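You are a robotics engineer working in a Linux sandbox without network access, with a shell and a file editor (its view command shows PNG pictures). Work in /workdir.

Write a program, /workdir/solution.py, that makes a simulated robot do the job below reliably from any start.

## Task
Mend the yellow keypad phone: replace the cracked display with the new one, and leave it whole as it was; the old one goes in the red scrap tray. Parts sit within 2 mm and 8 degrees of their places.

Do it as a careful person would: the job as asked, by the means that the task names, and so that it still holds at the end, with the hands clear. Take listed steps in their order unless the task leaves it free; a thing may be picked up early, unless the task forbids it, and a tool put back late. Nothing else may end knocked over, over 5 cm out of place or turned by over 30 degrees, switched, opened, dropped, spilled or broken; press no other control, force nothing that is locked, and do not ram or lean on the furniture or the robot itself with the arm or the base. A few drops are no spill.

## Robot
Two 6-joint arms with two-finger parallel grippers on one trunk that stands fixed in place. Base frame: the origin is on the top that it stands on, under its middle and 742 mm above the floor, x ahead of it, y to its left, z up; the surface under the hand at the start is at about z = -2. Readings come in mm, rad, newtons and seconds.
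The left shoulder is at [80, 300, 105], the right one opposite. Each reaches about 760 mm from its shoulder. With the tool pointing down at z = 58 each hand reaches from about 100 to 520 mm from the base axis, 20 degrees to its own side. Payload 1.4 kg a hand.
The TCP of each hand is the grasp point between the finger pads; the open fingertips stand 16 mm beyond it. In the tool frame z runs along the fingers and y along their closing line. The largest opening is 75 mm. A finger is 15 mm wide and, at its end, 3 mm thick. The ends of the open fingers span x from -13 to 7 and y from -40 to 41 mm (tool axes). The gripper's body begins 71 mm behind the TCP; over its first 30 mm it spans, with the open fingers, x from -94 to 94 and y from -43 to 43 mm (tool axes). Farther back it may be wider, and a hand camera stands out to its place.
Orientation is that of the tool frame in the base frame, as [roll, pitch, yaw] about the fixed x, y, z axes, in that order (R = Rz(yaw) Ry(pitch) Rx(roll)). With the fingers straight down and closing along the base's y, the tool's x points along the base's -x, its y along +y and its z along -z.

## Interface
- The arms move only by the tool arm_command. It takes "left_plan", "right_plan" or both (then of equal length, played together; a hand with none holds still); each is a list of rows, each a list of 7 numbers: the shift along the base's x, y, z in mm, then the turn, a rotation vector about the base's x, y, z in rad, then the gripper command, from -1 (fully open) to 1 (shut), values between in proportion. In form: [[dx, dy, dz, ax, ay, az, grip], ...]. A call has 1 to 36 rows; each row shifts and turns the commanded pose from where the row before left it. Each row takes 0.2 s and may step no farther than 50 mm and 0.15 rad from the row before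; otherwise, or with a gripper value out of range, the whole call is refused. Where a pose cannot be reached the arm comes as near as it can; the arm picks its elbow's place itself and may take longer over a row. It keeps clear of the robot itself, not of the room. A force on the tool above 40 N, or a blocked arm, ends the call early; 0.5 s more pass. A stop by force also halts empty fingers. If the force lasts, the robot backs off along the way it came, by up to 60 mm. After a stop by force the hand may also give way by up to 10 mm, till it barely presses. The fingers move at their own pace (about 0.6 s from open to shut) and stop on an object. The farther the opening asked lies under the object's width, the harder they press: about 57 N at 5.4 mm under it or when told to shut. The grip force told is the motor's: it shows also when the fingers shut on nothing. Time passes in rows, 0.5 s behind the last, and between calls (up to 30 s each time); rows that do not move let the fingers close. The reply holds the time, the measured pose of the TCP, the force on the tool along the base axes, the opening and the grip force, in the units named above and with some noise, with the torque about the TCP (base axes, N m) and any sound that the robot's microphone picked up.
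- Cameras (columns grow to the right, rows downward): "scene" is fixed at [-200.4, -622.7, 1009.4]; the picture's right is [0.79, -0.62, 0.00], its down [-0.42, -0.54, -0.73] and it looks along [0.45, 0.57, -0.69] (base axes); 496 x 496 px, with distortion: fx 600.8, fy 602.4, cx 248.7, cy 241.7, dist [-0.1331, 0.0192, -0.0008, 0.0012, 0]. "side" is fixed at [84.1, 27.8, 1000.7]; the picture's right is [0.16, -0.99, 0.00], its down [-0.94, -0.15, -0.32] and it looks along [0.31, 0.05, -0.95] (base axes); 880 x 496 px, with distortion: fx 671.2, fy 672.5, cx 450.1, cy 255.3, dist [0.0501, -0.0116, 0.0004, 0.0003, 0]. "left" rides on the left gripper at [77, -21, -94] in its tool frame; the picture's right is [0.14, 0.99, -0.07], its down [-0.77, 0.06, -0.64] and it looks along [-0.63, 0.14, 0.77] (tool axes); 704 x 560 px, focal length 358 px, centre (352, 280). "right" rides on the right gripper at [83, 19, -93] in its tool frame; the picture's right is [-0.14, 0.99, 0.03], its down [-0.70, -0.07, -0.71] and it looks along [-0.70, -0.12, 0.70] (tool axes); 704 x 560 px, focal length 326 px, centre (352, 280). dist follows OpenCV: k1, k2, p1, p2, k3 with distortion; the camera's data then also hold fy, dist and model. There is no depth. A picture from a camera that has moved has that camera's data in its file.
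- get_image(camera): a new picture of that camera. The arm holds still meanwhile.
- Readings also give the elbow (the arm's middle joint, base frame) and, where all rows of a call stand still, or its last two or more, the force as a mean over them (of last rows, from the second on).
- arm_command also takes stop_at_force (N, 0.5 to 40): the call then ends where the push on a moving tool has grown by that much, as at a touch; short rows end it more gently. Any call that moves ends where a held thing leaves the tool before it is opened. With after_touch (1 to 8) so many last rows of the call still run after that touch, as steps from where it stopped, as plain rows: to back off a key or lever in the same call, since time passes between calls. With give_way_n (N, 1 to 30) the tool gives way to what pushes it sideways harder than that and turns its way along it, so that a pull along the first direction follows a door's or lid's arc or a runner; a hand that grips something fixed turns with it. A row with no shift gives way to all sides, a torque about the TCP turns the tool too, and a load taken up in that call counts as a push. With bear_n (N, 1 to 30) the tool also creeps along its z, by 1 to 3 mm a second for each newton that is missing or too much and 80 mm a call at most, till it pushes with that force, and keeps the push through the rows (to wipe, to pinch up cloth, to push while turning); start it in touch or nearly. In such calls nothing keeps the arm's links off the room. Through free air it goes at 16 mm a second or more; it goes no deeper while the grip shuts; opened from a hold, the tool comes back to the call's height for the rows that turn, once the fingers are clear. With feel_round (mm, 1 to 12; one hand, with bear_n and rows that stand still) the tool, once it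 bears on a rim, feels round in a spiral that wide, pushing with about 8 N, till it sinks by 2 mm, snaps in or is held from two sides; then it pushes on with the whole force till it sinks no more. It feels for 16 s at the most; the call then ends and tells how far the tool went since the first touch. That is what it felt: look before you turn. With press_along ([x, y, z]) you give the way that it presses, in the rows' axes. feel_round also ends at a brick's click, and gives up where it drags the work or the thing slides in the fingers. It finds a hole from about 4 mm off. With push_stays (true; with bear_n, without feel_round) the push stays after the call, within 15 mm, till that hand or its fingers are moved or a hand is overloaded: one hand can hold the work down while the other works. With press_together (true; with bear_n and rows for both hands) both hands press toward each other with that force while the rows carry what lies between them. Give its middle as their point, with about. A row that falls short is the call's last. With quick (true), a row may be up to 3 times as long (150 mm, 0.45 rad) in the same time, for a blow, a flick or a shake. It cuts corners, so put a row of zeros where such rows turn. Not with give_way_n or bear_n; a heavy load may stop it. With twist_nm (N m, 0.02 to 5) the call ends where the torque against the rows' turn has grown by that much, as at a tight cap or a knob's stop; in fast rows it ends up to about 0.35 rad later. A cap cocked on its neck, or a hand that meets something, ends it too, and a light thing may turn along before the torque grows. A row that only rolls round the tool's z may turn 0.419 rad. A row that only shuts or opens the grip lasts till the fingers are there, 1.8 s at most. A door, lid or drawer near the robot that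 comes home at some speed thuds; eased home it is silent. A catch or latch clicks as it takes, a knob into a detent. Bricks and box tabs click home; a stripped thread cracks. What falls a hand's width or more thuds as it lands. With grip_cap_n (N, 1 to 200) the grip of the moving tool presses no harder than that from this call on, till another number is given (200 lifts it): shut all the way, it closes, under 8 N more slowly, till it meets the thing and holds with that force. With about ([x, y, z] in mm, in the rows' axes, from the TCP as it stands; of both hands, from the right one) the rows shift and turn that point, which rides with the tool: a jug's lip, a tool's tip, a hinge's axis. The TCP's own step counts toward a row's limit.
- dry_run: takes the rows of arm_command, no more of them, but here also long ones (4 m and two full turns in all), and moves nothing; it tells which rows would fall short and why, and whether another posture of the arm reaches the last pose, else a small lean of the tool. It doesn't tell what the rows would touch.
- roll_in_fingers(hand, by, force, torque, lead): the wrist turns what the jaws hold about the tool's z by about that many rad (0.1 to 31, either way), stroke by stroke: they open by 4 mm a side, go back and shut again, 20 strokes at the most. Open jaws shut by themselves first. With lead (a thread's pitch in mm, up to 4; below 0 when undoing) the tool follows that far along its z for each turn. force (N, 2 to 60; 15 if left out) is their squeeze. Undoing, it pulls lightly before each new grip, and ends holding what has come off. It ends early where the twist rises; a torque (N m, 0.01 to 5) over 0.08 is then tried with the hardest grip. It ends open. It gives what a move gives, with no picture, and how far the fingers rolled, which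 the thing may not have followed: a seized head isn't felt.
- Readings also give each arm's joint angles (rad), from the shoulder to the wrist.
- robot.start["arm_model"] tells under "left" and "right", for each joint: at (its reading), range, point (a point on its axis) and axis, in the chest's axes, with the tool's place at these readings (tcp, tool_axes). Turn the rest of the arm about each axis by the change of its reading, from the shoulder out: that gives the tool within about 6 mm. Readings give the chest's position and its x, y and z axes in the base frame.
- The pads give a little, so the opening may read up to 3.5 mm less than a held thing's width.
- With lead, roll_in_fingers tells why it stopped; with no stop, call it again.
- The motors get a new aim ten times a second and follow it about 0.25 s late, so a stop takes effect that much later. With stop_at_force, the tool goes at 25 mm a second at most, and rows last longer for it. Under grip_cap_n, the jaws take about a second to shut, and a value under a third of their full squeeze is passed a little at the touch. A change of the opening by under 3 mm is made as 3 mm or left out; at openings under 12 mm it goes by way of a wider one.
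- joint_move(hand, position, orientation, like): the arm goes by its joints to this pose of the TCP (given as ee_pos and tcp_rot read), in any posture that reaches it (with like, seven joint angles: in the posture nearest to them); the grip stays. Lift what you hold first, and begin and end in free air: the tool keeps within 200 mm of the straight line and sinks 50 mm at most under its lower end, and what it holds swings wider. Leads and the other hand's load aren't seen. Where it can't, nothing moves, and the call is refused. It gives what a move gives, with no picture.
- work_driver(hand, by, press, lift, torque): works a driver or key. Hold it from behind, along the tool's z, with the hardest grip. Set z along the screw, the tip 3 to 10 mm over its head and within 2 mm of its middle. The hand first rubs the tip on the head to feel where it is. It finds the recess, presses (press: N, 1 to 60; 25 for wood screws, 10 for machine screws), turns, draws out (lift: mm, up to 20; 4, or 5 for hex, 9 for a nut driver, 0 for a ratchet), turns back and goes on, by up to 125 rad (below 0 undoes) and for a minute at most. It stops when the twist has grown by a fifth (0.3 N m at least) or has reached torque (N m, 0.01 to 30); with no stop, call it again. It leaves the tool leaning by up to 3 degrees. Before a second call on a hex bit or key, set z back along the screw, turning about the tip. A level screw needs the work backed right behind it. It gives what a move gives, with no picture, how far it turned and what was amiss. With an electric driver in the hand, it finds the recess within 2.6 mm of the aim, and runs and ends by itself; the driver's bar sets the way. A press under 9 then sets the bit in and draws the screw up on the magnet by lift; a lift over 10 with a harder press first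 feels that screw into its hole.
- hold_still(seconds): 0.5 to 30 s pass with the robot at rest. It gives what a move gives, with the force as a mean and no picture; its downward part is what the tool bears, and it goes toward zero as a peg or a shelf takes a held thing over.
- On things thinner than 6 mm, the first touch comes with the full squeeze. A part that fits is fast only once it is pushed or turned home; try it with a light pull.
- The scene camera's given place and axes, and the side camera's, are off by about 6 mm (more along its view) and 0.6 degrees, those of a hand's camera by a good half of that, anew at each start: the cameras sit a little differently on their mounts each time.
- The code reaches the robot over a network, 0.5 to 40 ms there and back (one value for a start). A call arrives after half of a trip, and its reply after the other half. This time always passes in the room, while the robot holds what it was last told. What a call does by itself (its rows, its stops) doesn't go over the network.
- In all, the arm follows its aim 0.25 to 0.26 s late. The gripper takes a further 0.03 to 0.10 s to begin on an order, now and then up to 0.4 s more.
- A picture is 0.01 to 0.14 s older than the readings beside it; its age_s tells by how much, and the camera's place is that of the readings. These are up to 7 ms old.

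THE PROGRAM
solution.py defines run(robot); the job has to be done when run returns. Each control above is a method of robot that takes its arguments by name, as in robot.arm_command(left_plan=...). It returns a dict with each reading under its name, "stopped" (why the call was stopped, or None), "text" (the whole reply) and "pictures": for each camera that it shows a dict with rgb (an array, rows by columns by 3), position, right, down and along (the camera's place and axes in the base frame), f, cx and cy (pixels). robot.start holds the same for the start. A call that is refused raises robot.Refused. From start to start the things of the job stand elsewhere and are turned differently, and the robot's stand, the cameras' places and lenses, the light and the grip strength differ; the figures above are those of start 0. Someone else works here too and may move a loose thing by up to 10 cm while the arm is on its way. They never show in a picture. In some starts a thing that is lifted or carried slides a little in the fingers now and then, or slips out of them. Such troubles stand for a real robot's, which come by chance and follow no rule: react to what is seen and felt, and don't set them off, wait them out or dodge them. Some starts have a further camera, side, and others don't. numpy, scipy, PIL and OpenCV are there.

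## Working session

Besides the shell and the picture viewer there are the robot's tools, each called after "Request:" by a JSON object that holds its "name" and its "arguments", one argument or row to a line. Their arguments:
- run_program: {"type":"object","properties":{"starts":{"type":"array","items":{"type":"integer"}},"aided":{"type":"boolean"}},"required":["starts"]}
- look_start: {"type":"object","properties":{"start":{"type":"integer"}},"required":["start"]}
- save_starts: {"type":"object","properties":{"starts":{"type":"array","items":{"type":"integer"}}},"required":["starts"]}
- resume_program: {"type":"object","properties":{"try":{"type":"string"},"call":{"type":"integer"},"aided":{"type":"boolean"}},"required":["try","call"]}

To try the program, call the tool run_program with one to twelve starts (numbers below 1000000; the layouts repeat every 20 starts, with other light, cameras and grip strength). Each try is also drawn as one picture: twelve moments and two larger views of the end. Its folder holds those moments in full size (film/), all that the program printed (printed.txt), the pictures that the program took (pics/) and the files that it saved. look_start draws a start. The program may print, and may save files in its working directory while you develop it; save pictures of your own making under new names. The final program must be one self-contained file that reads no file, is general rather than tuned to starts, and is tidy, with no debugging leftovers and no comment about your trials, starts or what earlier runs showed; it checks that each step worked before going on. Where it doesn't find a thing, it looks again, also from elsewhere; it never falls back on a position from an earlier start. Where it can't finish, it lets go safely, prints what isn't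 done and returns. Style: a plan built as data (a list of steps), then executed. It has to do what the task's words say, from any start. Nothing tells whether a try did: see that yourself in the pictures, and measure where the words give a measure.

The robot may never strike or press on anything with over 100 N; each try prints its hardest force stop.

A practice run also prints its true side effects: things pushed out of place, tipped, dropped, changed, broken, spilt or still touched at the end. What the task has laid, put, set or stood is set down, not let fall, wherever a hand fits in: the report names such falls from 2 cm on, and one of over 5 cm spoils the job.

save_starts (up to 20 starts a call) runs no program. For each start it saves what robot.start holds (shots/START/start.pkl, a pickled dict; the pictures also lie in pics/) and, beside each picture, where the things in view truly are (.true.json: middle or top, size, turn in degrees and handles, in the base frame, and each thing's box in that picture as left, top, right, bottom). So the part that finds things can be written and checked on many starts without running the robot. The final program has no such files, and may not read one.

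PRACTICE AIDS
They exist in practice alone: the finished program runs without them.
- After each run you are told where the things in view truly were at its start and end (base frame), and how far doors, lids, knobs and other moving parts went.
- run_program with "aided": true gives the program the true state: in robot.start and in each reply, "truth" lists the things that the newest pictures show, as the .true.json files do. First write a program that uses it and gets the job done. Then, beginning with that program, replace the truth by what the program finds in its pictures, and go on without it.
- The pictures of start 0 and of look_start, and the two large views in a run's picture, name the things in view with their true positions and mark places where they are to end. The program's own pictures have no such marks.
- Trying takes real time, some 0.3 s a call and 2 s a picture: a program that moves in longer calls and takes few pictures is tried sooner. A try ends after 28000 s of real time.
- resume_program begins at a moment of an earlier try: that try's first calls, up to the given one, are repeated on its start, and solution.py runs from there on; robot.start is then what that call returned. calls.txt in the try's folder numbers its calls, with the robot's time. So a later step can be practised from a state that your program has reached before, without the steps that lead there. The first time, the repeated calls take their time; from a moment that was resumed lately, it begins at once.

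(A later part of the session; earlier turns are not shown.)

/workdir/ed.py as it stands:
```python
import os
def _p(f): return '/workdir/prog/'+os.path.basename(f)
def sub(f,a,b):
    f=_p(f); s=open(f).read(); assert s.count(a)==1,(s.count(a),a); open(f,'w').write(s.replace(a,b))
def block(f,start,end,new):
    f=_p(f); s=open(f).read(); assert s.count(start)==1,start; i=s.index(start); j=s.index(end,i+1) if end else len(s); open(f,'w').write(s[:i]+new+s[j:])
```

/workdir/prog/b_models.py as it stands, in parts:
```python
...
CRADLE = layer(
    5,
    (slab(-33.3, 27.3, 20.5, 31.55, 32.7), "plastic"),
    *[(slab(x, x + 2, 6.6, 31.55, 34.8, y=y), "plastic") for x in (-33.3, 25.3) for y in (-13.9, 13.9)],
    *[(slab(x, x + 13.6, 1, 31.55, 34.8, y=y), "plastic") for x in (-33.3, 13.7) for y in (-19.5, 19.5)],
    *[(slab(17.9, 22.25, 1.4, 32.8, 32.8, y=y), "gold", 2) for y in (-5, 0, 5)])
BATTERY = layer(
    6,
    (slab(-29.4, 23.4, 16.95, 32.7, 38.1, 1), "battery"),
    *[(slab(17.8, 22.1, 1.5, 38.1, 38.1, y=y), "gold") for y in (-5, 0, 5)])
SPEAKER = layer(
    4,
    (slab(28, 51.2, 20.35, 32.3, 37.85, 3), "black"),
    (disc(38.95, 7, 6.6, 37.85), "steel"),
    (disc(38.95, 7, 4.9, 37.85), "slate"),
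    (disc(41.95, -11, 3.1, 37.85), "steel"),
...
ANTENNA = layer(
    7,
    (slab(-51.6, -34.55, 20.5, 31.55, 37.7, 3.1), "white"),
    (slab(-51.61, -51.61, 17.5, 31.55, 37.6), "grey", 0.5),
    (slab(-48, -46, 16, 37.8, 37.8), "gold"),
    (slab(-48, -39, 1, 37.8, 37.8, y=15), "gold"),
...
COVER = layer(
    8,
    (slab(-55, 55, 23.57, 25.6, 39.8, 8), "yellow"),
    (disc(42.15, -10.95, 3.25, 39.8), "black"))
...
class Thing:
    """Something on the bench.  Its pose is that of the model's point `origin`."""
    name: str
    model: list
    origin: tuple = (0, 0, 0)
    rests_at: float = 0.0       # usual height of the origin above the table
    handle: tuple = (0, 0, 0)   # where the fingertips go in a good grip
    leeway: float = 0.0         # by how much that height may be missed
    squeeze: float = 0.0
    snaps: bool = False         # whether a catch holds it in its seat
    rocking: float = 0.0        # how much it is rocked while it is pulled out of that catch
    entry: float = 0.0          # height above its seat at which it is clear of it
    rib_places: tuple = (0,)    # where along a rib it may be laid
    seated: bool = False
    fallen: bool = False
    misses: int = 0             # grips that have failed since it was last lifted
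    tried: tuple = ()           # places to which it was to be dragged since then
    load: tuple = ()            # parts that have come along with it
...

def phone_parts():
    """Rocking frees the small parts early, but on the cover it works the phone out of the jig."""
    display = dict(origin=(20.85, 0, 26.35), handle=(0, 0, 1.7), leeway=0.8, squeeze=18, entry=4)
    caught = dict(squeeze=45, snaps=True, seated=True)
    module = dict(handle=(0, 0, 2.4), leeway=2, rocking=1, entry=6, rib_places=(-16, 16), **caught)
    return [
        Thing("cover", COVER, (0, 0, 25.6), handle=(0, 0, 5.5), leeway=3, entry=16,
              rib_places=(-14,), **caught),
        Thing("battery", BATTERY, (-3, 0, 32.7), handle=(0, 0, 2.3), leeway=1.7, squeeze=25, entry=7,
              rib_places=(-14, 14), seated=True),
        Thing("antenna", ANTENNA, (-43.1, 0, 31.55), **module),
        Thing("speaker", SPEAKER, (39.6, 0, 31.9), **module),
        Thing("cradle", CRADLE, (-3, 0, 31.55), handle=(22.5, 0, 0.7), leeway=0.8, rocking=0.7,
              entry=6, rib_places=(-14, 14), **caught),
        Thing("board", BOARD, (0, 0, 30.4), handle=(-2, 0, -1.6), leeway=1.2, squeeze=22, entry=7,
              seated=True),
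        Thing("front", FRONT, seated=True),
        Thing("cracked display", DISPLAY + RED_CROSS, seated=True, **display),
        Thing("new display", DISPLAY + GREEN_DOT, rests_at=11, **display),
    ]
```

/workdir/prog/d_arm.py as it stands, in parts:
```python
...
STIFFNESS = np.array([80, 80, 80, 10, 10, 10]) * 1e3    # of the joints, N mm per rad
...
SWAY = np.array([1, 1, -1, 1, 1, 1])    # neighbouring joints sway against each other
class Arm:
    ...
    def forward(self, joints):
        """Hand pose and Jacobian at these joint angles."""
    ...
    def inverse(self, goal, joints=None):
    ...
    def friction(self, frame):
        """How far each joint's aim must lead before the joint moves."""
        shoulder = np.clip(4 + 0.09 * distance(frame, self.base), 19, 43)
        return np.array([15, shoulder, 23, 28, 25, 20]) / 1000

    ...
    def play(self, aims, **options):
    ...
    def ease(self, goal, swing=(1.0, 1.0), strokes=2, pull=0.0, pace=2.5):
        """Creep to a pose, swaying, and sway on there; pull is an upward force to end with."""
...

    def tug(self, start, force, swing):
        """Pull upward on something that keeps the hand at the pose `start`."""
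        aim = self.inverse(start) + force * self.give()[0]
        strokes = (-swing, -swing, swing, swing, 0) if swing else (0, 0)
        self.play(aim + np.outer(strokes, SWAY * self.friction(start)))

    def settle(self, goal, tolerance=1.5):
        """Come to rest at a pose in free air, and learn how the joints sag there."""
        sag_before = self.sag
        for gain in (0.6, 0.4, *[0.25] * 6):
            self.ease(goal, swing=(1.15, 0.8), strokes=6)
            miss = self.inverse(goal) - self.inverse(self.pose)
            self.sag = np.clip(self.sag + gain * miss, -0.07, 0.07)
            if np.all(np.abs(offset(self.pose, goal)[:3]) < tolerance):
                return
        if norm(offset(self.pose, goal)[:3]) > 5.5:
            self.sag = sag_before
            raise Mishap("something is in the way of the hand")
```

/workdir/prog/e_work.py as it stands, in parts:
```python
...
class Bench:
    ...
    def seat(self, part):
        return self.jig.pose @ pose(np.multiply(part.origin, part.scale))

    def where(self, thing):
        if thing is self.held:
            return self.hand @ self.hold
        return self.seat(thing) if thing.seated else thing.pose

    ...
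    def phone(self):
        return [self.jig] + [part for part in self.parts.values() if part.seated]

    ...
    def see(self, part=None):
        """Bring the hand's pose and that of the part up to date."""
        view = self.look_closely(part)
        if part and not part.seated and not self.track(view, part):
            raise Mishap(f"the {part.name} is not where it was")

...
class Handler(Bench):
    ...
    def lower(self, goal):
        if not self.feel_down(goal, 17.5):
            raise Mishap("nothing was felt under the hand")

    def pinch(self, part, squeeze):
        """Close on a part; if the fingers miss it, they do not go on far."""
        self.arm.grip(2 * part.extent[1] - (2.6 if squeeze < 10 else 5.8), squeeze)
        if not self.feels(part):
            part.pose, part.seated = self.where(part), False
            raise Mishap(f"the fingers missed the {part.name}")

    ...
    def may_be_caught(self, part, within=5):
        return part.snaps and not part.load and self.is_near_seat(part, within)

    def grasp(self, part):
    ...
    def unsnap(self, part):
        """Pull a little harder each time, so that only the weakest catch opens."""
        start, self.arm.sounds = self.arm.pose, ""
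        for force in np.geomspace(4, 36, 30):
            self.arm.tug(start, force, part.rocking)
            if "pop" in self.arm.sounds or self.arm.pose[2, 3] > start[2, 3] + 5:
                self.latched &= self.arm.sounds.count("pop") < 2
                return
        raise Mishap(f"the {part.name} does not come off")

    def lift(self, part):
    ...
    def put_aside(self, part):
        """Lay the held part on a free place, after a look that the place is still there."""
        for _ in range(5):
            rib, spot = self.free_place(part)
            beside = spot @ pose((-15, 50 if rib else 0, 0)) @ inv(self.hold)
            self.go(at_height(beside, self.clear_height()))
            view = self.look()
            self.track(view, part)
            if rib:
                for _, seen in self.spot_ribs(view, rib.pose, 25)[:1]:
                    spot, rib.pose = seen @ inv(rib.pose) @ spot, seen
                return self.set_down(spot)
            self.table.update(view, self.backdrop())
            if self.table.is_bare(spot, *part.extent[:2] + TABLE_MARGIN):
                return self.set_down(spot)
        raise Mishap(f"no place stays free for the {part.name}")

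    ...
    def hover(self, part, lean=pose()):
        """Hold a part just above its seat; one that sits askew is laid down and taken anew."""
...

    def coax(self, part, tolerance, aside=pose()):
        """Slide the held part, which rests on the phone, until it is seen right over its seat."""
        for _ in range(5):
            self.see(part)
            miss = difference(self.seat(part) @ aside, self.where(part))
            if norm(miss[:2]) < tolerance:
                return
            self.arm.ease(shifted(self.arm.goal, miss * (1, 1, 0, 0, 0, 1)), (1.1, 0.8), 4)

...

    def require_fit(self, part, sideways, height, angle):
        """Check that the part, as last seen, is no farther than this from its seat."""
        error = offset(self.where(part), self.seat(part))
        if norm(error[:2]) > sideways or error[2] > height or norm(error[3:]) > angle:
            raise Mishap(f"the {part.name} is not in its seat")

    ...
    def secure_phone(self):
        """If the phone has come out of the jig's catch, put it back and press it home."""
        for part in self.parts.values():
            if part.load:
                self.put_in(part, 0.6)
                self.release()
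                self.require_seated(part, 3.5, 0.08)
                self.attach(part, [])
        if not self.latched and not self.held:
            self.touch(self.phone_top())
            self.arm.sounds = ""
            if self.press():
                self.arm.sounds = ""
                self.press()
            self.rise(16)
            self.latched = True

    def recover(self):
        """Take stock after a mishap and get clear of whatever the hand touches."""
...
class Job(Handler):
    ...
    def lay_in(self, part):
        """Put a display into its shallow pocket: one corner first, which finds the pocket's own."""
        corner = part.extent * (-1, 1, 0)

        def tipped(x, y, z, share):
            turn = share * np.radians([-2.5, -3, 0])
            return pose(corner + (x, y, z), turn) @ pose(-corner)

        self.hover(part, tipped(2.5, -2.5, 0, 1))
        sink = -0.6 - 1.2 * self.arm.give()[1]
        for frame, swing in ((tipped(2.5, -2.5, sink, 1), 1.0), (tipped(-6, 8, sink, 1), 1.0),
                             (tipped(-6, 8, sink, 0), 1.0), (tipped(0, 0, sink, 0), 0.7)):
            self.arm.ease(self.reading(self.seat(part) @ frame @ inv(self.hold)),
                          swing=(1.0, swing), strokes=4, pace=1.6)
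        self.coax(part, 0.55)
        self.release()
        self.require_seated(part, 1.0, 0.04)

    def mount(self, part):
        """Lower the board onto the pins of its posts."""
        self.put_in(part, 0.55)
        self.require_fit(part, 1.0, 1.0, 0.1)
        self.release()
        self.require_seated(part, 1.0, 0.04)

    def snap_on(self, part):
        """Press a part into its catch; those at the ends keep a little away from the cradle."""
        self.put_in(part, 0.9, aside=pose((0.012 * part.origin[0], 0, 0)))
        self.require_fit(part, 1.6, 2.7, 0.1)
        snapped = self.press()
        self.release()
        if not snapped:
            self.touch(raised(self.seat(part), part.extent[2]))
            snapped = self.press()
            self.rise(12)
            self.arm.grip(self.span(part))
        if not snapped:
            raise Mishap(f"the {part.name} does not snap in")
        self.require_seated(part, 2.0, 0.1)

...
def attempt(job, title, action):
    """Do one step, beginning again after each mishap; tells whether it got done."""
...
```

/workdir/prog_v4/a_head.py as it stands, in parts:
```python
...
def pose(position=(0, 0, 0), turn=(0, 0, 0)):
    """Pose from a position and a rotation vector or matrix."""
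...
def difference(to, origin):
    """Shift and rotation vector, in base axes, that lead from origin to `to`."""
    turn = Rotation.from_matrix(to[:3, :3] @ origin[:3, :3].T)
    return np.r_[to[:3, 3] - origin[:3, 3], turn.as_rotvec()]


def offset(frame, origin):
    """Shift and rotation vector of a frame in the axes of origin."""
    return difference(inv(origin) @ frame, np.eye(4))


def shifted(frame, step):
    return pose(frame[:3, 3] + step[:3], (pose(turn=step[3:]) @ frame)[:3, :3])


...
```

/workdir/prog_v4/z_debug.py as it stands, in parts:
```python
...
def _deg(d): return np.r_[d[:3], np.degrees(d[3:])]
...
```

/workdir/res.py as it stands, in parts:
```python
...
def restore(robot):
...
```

```bash
cd /workdir && python - <<'E'
from ed import *
block('d_arm.py','    def tug(','    def settle(','''    def tug(self, start, pull, roll, swing):
        """Pull upward on something that keeps the hand at `start`, with a torque that rolls it."""
        joints = self.inverse(start)
        torques = np.r_[0, 0, pull, roll * start[:3, 0]] @ self.forward(joints)[1]
        strokes = (-swing, -swing, swing, swing, 0) if swing else (0, 0)
        self.play(joints + torques / STIFFNESS + np.outer(strokes, SWAY * self.friction(start)))

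''')
sub('e_work.py','''        for force in np.geomspace(4, 36, 30):
            self.arm.tug(start, force, part.rocking)
''','''        for share in np.geomspace(0.13, 1, 28):
            self.arm.tug(start, share * part.pull, share * part.prying, part.rocking)
''')
block('b_models.py','    snaps: bool','    entry:','''    pull: float = 0.0           # the most that it takes to open the catch of its seat, if any
    prying: float = 0.0         # torque (N mm) that lifts one side first during that pull
    rocking: float = 0.0        # how much it is rocked meanwhile
''')
block('b_models.py','def phone_parts','        Thing("board"','''def phone_parts():
    """The modules are pried off, because a pull at either end lifts the phone out of the jig."""
    display = dict(origin=(20.85, 0, 26.35), handle=(0, 0, 1.7), leeway=0.8, squeeze=18, entry=4)
    module = dict(handle=(0, 0, 2.4), leeway=2, squeeze=45, pull=15, prying=-1700, rocking=1,
                  entry=6, rib_places=(-16, 16), seated=True)
    return [
        Thing("cover", COVER, (0, 0, 25.6), handle=(0, 0, 5.5), leeway=3, squeeze=45, pull=38,
              entry=16, rib_places=(-14,), seated=True),
        Thing("battery", BATTERY, (-3, 0, 32.7), handle=(0, 0, 2.3), leeway=1.7, squeeze=25,
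              entry=7, rib_places=(-14, 14), seated=True),
        Thing("antenna", ANTENNA, (-43.1, 0, 31.55), **module),
        Thing("speaker", SPEAKER, (39.6, 0, 31.9), **module),
        Thing("cradle", CRADLE, (-3, 0, 31.55), handle=(22.5, 0, 0.7), leeway=0.8, squeeze=45,
              pull=36, rocking=0.7, entry=6, rib_places=(-14, 14), seated=True),
''')
sub('e_work.py','return part.snaps and not','return part.pull and not')
E
./lg.sh 55 54 205 330 "settle\|travel\|recover\|HEARD None" | cut -c1-150 | head -70
```

```text
205 375 see [0.91] hand-part [21.9 0.04 1.03 0.28 -0.19 -0.05]
205 375 lift cradle
222 401 !! MISHAP the arm stopped (stopped in row 5 (left hand): the held thing left the tool; the commanded pose is now the measured one) 
224 404 grip 40.0 40.0
225 406 == park cradle
225 406 grasp cradle
226 407 grip 44.8 45.2
226 407 approach cradle
229 410 grip 50.8 51.2
233 417 see [0.94, 0.86, 0.86] hand-part [22.51 0.27 10.04 -0.29 0.18 0.12] seat [-0.07 0.06 0.11 0. 0. -0.08]
236 426 see [0.94, 0.86, 0.86] hand-part [21.15 0.61 0.5 0.08 0.1 -0.17] seat [-0.09 0.05 0.09 0. 0. -0.06]
237 427 grip 33.0 37.6
238 427 see [0.94, 0.83, 0.83] hand-part [21.19 0.13 0.61 -0.02 0.06 -0.21] seat [-0.07 0.03 0.09 0. 0. -0.05]
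238 427 lift cradle
254 450 !! MISHAP the arm stopped (stopped in row 3 (left hand): the held thing left the tool; the commanded pose is now the measured one) 
256 453 grip 39.4 39.4
257 455 == park cradle
257 455 grasp cradle
258 456 grip 44.8 44.4
258 456 approach cradle
261 459 grip 50.8 50.4
264 465 see [0.95, 0.56, 0.72, 0.51, 0.72] hand-part [19.09 0.26 7.55 4.02 -2.36 2.82] seat [-1.61 -0.29 5.17 -3.01 6.33 -0.32]
266 472 see [0.92, 0.61, 0.71, 0.61, 0.71] hand-part [21.54 -1.13 9.66 1.45 -0.54 0.27] seat [-1.2 0.13 5.06 -4.33 6.75 -0.73]
274 498 see [0.92, 0.57, 0.69, 0.57, 0.69] hand-part [21.55 -1.1 0.85 -0.91 -0.22 0.33] seat [-1.24 0.29 5.02 -3.56 6.84 -1.05]
275 499 grip 33.0 33.6
275 499 !! MISHAP the fingers missed the cradle 
277 502 grip 41.4 41.4
278 505 == park cradle
278 505 grasp cradle
279 506 grip 50.8 50.4
279 506 approach cradle
284 513 see [0.95, 0.62, 0.75, 0.62, 0.75] hand-part [20.2 1.75 9.33 0.69 -1.99 0.23] seat [-1.49 0.17 5.09 -1.85 6.14 -0.82]
290 532 see [0.91, 0.54, 0.75, 0.54, 0.75] hand-part [21.1 -0.11 0.45 0.67 -0.57 -0.13] seat [-1.35 0.19 5.04 -2.43 6.78 -0.77]
291 534 !! MISHAP the arm stopped (stopped in row 1 (left hand): the held thing left the tool; the commanded pose is now the measured one) 
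293 537 grip 40.0 40.0
294 540 == park cradle
294 540 grasp cradle
295 541 grip 50.8 51.2
295 541 approach cradle
300 548 see [0.95, 0.59, 0.72, 0.59, 0.72] hand-part [20.95 -0.23 9.88 0.37 -2.4 0.19] seat [-1.45 0.05 5.07 -1.88 6.32 -0.73]
303 557 see [0.92, 0.55, 0.73, 0.55, 0.73] hand-part [21.39 -0.55 0.61 0.45 -0.62 0.01] seat [-1.34 0.16 5.02 -2.28 6.73 -0.74]
304 558 grip 33.0 37.6
305 558 see [0.92, 0.56, 0.73, 0.56, 0.73] hand-part [21.38 0.35 0.56 0.8 -0.42 0.13] seat [-1.33 0.14 4.99 -2.41 6.52 -0.86]
305 558 lift cradle
306 560 !! MISHAP the arm stopped (stopped in row 5 (left hand): the held thing left the tool; the commanded pose is now the measured one) 
308 563 grip 40.0 40.0
309 566 == park cradle
309 566 grasp cradle
310 566 grip 44.8 45.2
310 566 approach cradle
313 569 grip 50.8 51.2
317 576 see [0.93, 0.89, 0.89] hand-part [20.65 0.5 10. -0.05 0.28 0.3] seat [-0. 0.09 -0.02 0. 0. -0.11]
319 581 see [0.93, 0.86, 0.83] hand-part [21.76 -0.71 0.82 0.02 -0.13 -0.2] seat [-0.02 0.06 -0.01 0. 0. -0.]
320 582 grip 33.0 37.6
321 582 see [0.94, 0.83, 0.86] hand-part [21.87 0.07 0.79 0.25 -0.18 0.03] seat [-0.03 0.04 0.01 0. 0. -0.2]
321 582 lift cradle
```

```bash
cd /workdir && grep "== park cradle" runs/055_start54/debug.txt | head -1; cat > exp/e11.py <<'E'
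VARS=[(36,0,200,.7),(15,-1700,45,1),(15,1700,45,1),(15,-1700,200,1),(36,0,45,.7),(24,-900,45,1),(36,0,200,1),(36,0,30,.7)]
def run(robot):
    j, step = restore(robot); p=j.parts['cradle']; a=j.arm; S={}; tug=a.tug
    def tug2(start, pull, roll, swing):
        S['f']=pull; S['r']=robot.log[-1][2]; tug(start,pull,roll,swing)
    a.tug=tug2
    for v in VARS:
        p.pull,p.prying,p.squeeze,p.rocking=v; res='free'
        try: j.grasp(p); h=offset(inv(j.hold),p.grip)[2]; j.lift(p); j.see(p)
        except Mishap as m: res=str(m)[45:75]; j.recover()
        print(v,round(h,1),round(S['f'],1),S['r'].get('left_contact_force'),S['r'].get('left_grip_force'),a.sounds,res,j.held and _deg(offset(inv(j.hold),p.grip)).round(1))
        if 'pop' not in a.sounds and not j.held: p.seated=True; p.fallen=False; continue
        if not attempt(j,'snap',lambda:j.snap_on(p)): return
E
n=$(grep "== park cradle" runs/055_start54/debug.txt | head -1 | awk '{print $1}'); python res.py 55 54 $n e11
```

```text
190  339 == park cradle
('park', 'cradle') None 190
```

Request:
{"name": "resume_program", "arguments": {
  "try": "055_start54",
  "call": 190
}}

```text
start 54: the program ran to its end; ended at 1175 s after 444 calls; force stops 0; side effects: none; picture: runs/060_start54/film.png
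truly, at the start (base frame, mm): new display middle [423.0, -89.0, 11.0], turned -95.0 degrees; keypad phone front middle [375.0, 73.0, 25.0], turned -96.0 degrees; yellow phone cover middle [375.0, 73.0, 29.0], turned -96.0 degrees; red scrap tray top [490.0, 190.0, 1.0], turned -108.0 degrees; large shield middle [395.0, -306.0, 10.0], turned -96.0 degrees; small shield middle [401.0, -255.0, 10.0], turned -96.0 degrees; front camera middle [458.0, -309.0, 11.0], turned -96.0 degrees; headphone jack middle [463.0, -264.0, 11.0], turned -96.0 degrees; sim reader middle [328.0, -296.0, 10.0], turned -96.0 degrees; memory card reader middle [333.0, -249.0, 10.0], turned -96.0 degrees; phone earpiece middle [453.0, -356.0, 11.0], turned -96.0 degrees; small main board middle [388.0, -377.0, 10.0], turned -96.0 degrees; blue parts mat middle [336.0, -320.0, 3.0], turned -96.0 degrees; rear camera middle [448.0, -403.0, 11.0], turned -96.0 degrees; vibration motor middle [271.0, -290.0, 11.0], turned -96.0 degrees; red scrap tray middle [490.0, 190.0, 8.0], turned -108.0 degrees
truly, at the end (base frame, mm): new display middle [423.0, -89.0, 11.0], turned -95.0 degrees; long circuit board middle [375.0, 73.0, 27.0], turned -96.0 degrees; blue phone battery middle [255.0, 86.0, 0.0], turned -97.0 degrees; keypad phone front middle [375.0, 73.0, 25.0], turned -96.0 degrees; speaker module middle [243.0, 148.0, 0.0], turned -96.0 degrees; antenna module middle [282.0, 144.0, 0.0], turned -96.0 degrees; battery cradle middle [372.0, 74.0, 29.0], turned -96.0 degrees; yellow phone cover middle [365.0, 175.0, 4.0], turned -97.0 degrees; red scrap tray top [490.0, 190.0, 1.0], turned -108.0 degrees; large shield middle [395.0, -306.0, 10.0], turned -96.0 degrees; small shield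 middle [401.0, -255.0, 10.0], turned -96.0 degrees; front camera middle [458.0, -309.0, 11.0], turned -96.0 degrees; headphone jack middle [463.0, -264.0, 11.0], turned -96.0 degrees; sim reader middle [328.0, -296.0, 10.0], turned -96.0 degrees; memory card reader middle [333.0, -249.0, 10.0], turned -96.0 degrees; phone earpiece middle [453.0, -356.0, 11.0], turned -96.0 degrees
(36, 0, 200, 0.7) -0.2 11.6 [3.6, -1.4, -6.8] 32.6 pop free [ 1.5  0.1 -0.   0.4 -0.7  0.3]
(15, -1700, 45, 1) 0.1 4.8 [-2.6, 2.0, -2.4] 35.1 pop free [ 0.1  0.1  0.6 -0.1 -1.4 -0.7]
(15, 1700, 45, 1) 0.3 6.1 [0.0, -1.2, -2.4] 33.4 pop free [-0.5  0.1  0.5  0.  -0.2 -0.8]
(15, -1700, 200, 1) -0.3 4.5 [-1.2, 2.1, -1.4] 33.0 pop free [-0.1  0.1  0.1  0.  -0.3 -0.2]
(36, 0, 45, 0.7) -0.1 9.2 [2.2, -0.7, -4.1] 38.0 pop free [ 0.9  0.1  0.7  0.4 -1.4 -0.7]
(24, -900, 45, 1) 0.0 8.3 [0.4, -1.3, -1.6] 34.3 pop free [-0.2  0.1  0.4  0.4 -0.1 -0.4]
(36, 0, 200, 1) 0.2 5.4 [-4.7, 2.5, -7.3] 34.9 pop free [ 0.8  0.1  0.2  0.1 -0.2  0.6]
(36, 0, 30, 0.7) -0.2 14.5 [-0.7, 0.4, -8.7] 26.5 pop free [-0.5  0.1  1.   0.  -1.8  0.2]
```

```bash
cd /workdir && python - <<'E'
from ed import *
block('d_arm.py','    def tug(','    def settle(','''    def tug(self, start, pull, roll):
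        """Pull upward on something that keeps the hand at `start`; with a roll torque, rock it."""
        joints = self.inverse(start)
        torques = np.r_[0, 0, pull, roll * start[:3, 0]] @ self.forward(joints)[1]
        strokes = (-1, -1, 1, 1, 0) if roll else (0, 0)
        self.play(joints + torques / STIFFNESS + np.outer(strokes, SWAY * self.friction(start)))

''')
sub('e_work.py','share * part.prying, part.rocking)','share * part.prying)')
sub('e_work.py','(2.6 if squeeze < 10 else 5.8)','(2.6 if squeeze < 10 else 6.8)')
sub('b_models.py','''    rocking: float = 0.0        # how much it is rocked meanwhile
''','')
block('b_models.py','def phone_parts','        Thing("board"','''def phone_parts():
    """The inner parts are pried off, because a pull at either end lifts the whole phone."""
    display = dict(origin=(20.85, 0, 26.35), handle=(0, 0, 1.7), leeway=0.8, squeeze=18, entry=4)
    pried = dict(squeeze=45, pull=15, prying=-1700, entry=6, seated=True)
    module = dict(handle=(0, 0, 2.4), leeway=2, rib_places=(-16, 16), **pried)
    return [
        Thing("cover", COVER, (0, 0, 25.6), handle=(0, 0, 5.5), leeway=3, squeeze=45, pull=38,
              entry=16, rib_places=(-14,), seated=True),
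        Thing("battery", BATTERY, (-3, 0, 32.7), handle=(0, 0, 2.3), leeway=1.7, squeeze=25,
              entry=7, rib_places=(-14, 14), seated=True),
        Thing("antenna", ANTENNA, (-43.1, 0, 31.55), **module),
        Thing("speaker", SPEAKER, (39.6, 0, 31.9), **module),
        Thing("cradle", CRADLE, (-3, 0, 31.55), handle=(22.5, 0, 0.7), leeway=0.8,
              rib_places=(-14, 14), **pried),
''')
E
./sm.sh 55 9 | grep -A4 "start4[239]\|start57"; n=$(grep "battery is not where" runs/055_start43/debug.txt | awk '{print $1}'); ./lg.sh 55 43 $((n-12)) $((n+8)) "settle\|travel\|recover\|grip "; n=$(grep "speaker is not where" runs/055_start49/debug.txt | awk '{print $1}'); ./lg.sh 55 49 $((n-14)) $((n+8)) "settle\|travel\|recover\|grip "
```

```text
-- runs/055_start42 0.9754
551 1110  the battery is not in its seat 
-- runs/055_start43 1.015
520 1074  the battery is not where it was [0.0, 0.0, 0.06, 0.08]
-- runs/055_start44 1.0014
-- runs/055_start47 1.0669
-- runs/055_start48 0.918
--
-- runs/055_start49 1.0153
176 326  the speaker is not where it was [0.36, 0.37, 0.36, 0.37]
182 334 search speaker
206 390 drag from [-64. -202. 18. 1. 27. -1.] 12.0 by [-0. -3.] 12.0
543 1092  the cover is not in its seat 
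--
-- runs/055_start57 1.0661
370 740  the board is not in its seat 
436 875  the cradle is not in its seat 
-- runs/055_start66 1.0561
509 1057 HEARD snap None [-0.3, 0.4, 15.9]
510 1059 release
513 1064 see [0.93, 0.99] hand-part [1.63 0.86 11.39 -0.8 -0.85 -0.03] seat [-0.05 -0.03 0.01 0. 0. 0.22]
513 1064 misfit antenna free [-0.05 -0.03 0.01 0. 0. 0.22]
513 1064 == mount battery
513 1064 hover battery
513 1064 grasp battery
514 1064 approach battery
520 1074 LOST battery [0.0, 0.0, 0.06, 0.08]
520 1074 !! MISHAP the battery is not where it was [0.0, 0.0, 0.06, 0.08]
523 1081 == mount battery
523 1081 hover battery
523 1081 grasp battery
524 1082 approach battery
526 1083 LOST battery [0.0, 0.0, 0.09, 0.08]
526 1083 spot battery 0.88 0.9 [-136.43 75.41 -0.47 0. 0. -11.07]
163 298 HEARD pop None [2.3, -0.3, 1.3]
163 298 unsnap speaker 9 [1.9, -0.5, -5.7] [0.09, 0.03, -0.05] pop
165 300 parted [1.0, 0.9, 0.92]
166 300 see [0.96, 0.89] hold [-1.2 0.09 2.17 -0.13 -0.48 -0.15] seat [0.82 0.77 9.25 -0.09 0.58 0.19]
166 300 place rib [-49. -200.]
168 304 ribs [(0.53, 228.0, 23.0, 11)]
168 304 set_down
173 322 lowered [-0.71 -0.94 9.53 -0.44 0.3 -0.12]
173 322 release
176 326 LOST speaker [0.36, 0.37, 0.36, 0.37]
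176 326 !! MISHAP the speaker is not where it was [0.36, 0.37, 0.36, 0.37]
179 332 == park speaker
179 332 grasp speaker
180 333 approach speaker
182 334 LOST speaker [0.41, 0.38, 0.41, 0.47]
182 334 spot speaker 0.0 0.47 
182 334 search speaker
184 338 spot speaker 0.0 0.61 
```

```bash
cd /workdir && cat > tmp/t.py <<'E'
import glob,re,sys,numpy as np
R=[]
for f in sorted(glob.glob('runs/05[345]_start*/debug.txt')):
    on=False
    for l in open(f):
        if '==' in l: step=l.split('==')[1].strip(); pl='tray'
        if ' place ' in l: pl=l.split()[3]
        if 'set_down' in l: on=True
        if ' travel ' in l: t=np.array(re.findall(r'\[(.*?)\]',l)[0].split(),float)
        if 'MISHAP' in l: on=False
        if on and 'lowered' in l:
            on=False; z=float(re.findall(r'\[(.*?)\]',l)[0].split()[2]); R.append((z,round(np.hypot(t[0]-60,t[1]-300)),pl,step,f[5:16]))
for pl in ('table','rib','tray'):
    r=sorted(x for x in R if x[2]==pl); print(pl,len(r),np.percentile([x[0] for x in r],[0,5,50,95]).round(1)); print(*r[-5:],sep='\n')
E
python tmp/t.py
```

```text
table 124 [-3.1 -2.1 -0.6  3.3]
(3.91, 272, 'table', 'lay_in new display', '055_start43')
(4.33, 176, 'table', 'park antenna', '053_start26')
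(4.45, 168, 'table', 'lay_in new display', '054_start50')
(4.52, 229, 'table', 'lay_in new display', '054_start37')
(8.03, 199, 'table', 'lay_in new display', '054_start51')
rib 70 [-5.5 -3.4  1.8  5.8]
(5.81, 381, 'rib', 'park speaker', '054_start46')
(5.85, 393, 'rib', 'park board', '054_start50')
(7.23, 454, 'rib', 'lay_in new display', '053_start30')
(9.2, 456, 'rib', 'lay_in new display', '053_start30')
(9.53, 318, 'rib', 'park speaker', '055_start49')
tray 27 [-3.6 -3.4 -0.8  0.7]
(-0.01, 387, 'tray', 'scrap cracked display', '053_start35')
(0.57, 378, 'tray', 'scrap cracked display', '055_start40')
(0.64, 445, 'tray', 'scrap cracked display', '053_start34')
(0.66, 403, 'tray', 'scrap cracked display', '054_start25')
(1.44, 444, 'tray', 'scrap cracked display', '055_start54')
```

```bash
cd /workdir && python - <<'E'
from ed import *
f='e_work.py'
sub(f,'''                    spot, rib.pose = seen @ inv(rib.pose) @ spot, seen
''','''                    seen = seen @ pose((offset(rib.pose, seen)[0], 0, 0))   # its ends may be hidden
                    spot, rib.pose = seen @ inv(rib.pose) @ spot, seen
''')
block(f,'    def coax(','    def require_fit','''    def coax(self, part, sideways, height, aside=pose()):
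        """Slide the held part, which rests on the phone, until it is seen down in its seat."""
        for _ in range(6):
            self.see(part)
            miss = difference(self.seat(part) @ aside, self.where(part))
            if norm(miss[:2]) < sideways and -miss[2] < height:
                return
            self.arm.ease(shifted(self.arm.goal, miss * (1, 1, 0, 0, 0, 1)), (1.1, 0.8), 4)
        self.see(part)

    def put_in(self, part, sideways, height, aside=pose()):
        self.hover(part, aside)
        self.lower(self.seat(part) @ aside @ inv(self.hold))
        self.coax(part, sideways, height, aside)

''')
sub(f,'self.put_in(part, 0.6)','self.put_in(part, 0.6, 5.0)')
sub(f,'self.coax(part, 0.55)','self.coax(part, 0.55, 1.5)')
sub(f,'self.put_in(part, 0.55)','self.put_in(part, 0.55, 1.0)')
sub(f,'self.put_in(part, 0.9, aside','self.put_in(part, 0.9, 2.7, aside')
sub(f,'"""Lower the board onto the pins of its posts."""','"""Lower the board onto its pins, or the battery into its cradle."""')
E
grep -h "misfit" runs/055_start*/debug.txt | grep "new display" | head -3; ./build.sh; python -c "import solution"
```

```text
570 1076   misfit new display free [ 0.04  0.09  0.02  0.    0.   -0.02]
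310  567   misfit new display free [-0.14  0.07 -0.02  0.    0.   -0.23]
363  722   misfit new display free [ 0.22 -0.2  -0.02  0.    0.   -0.05]
```

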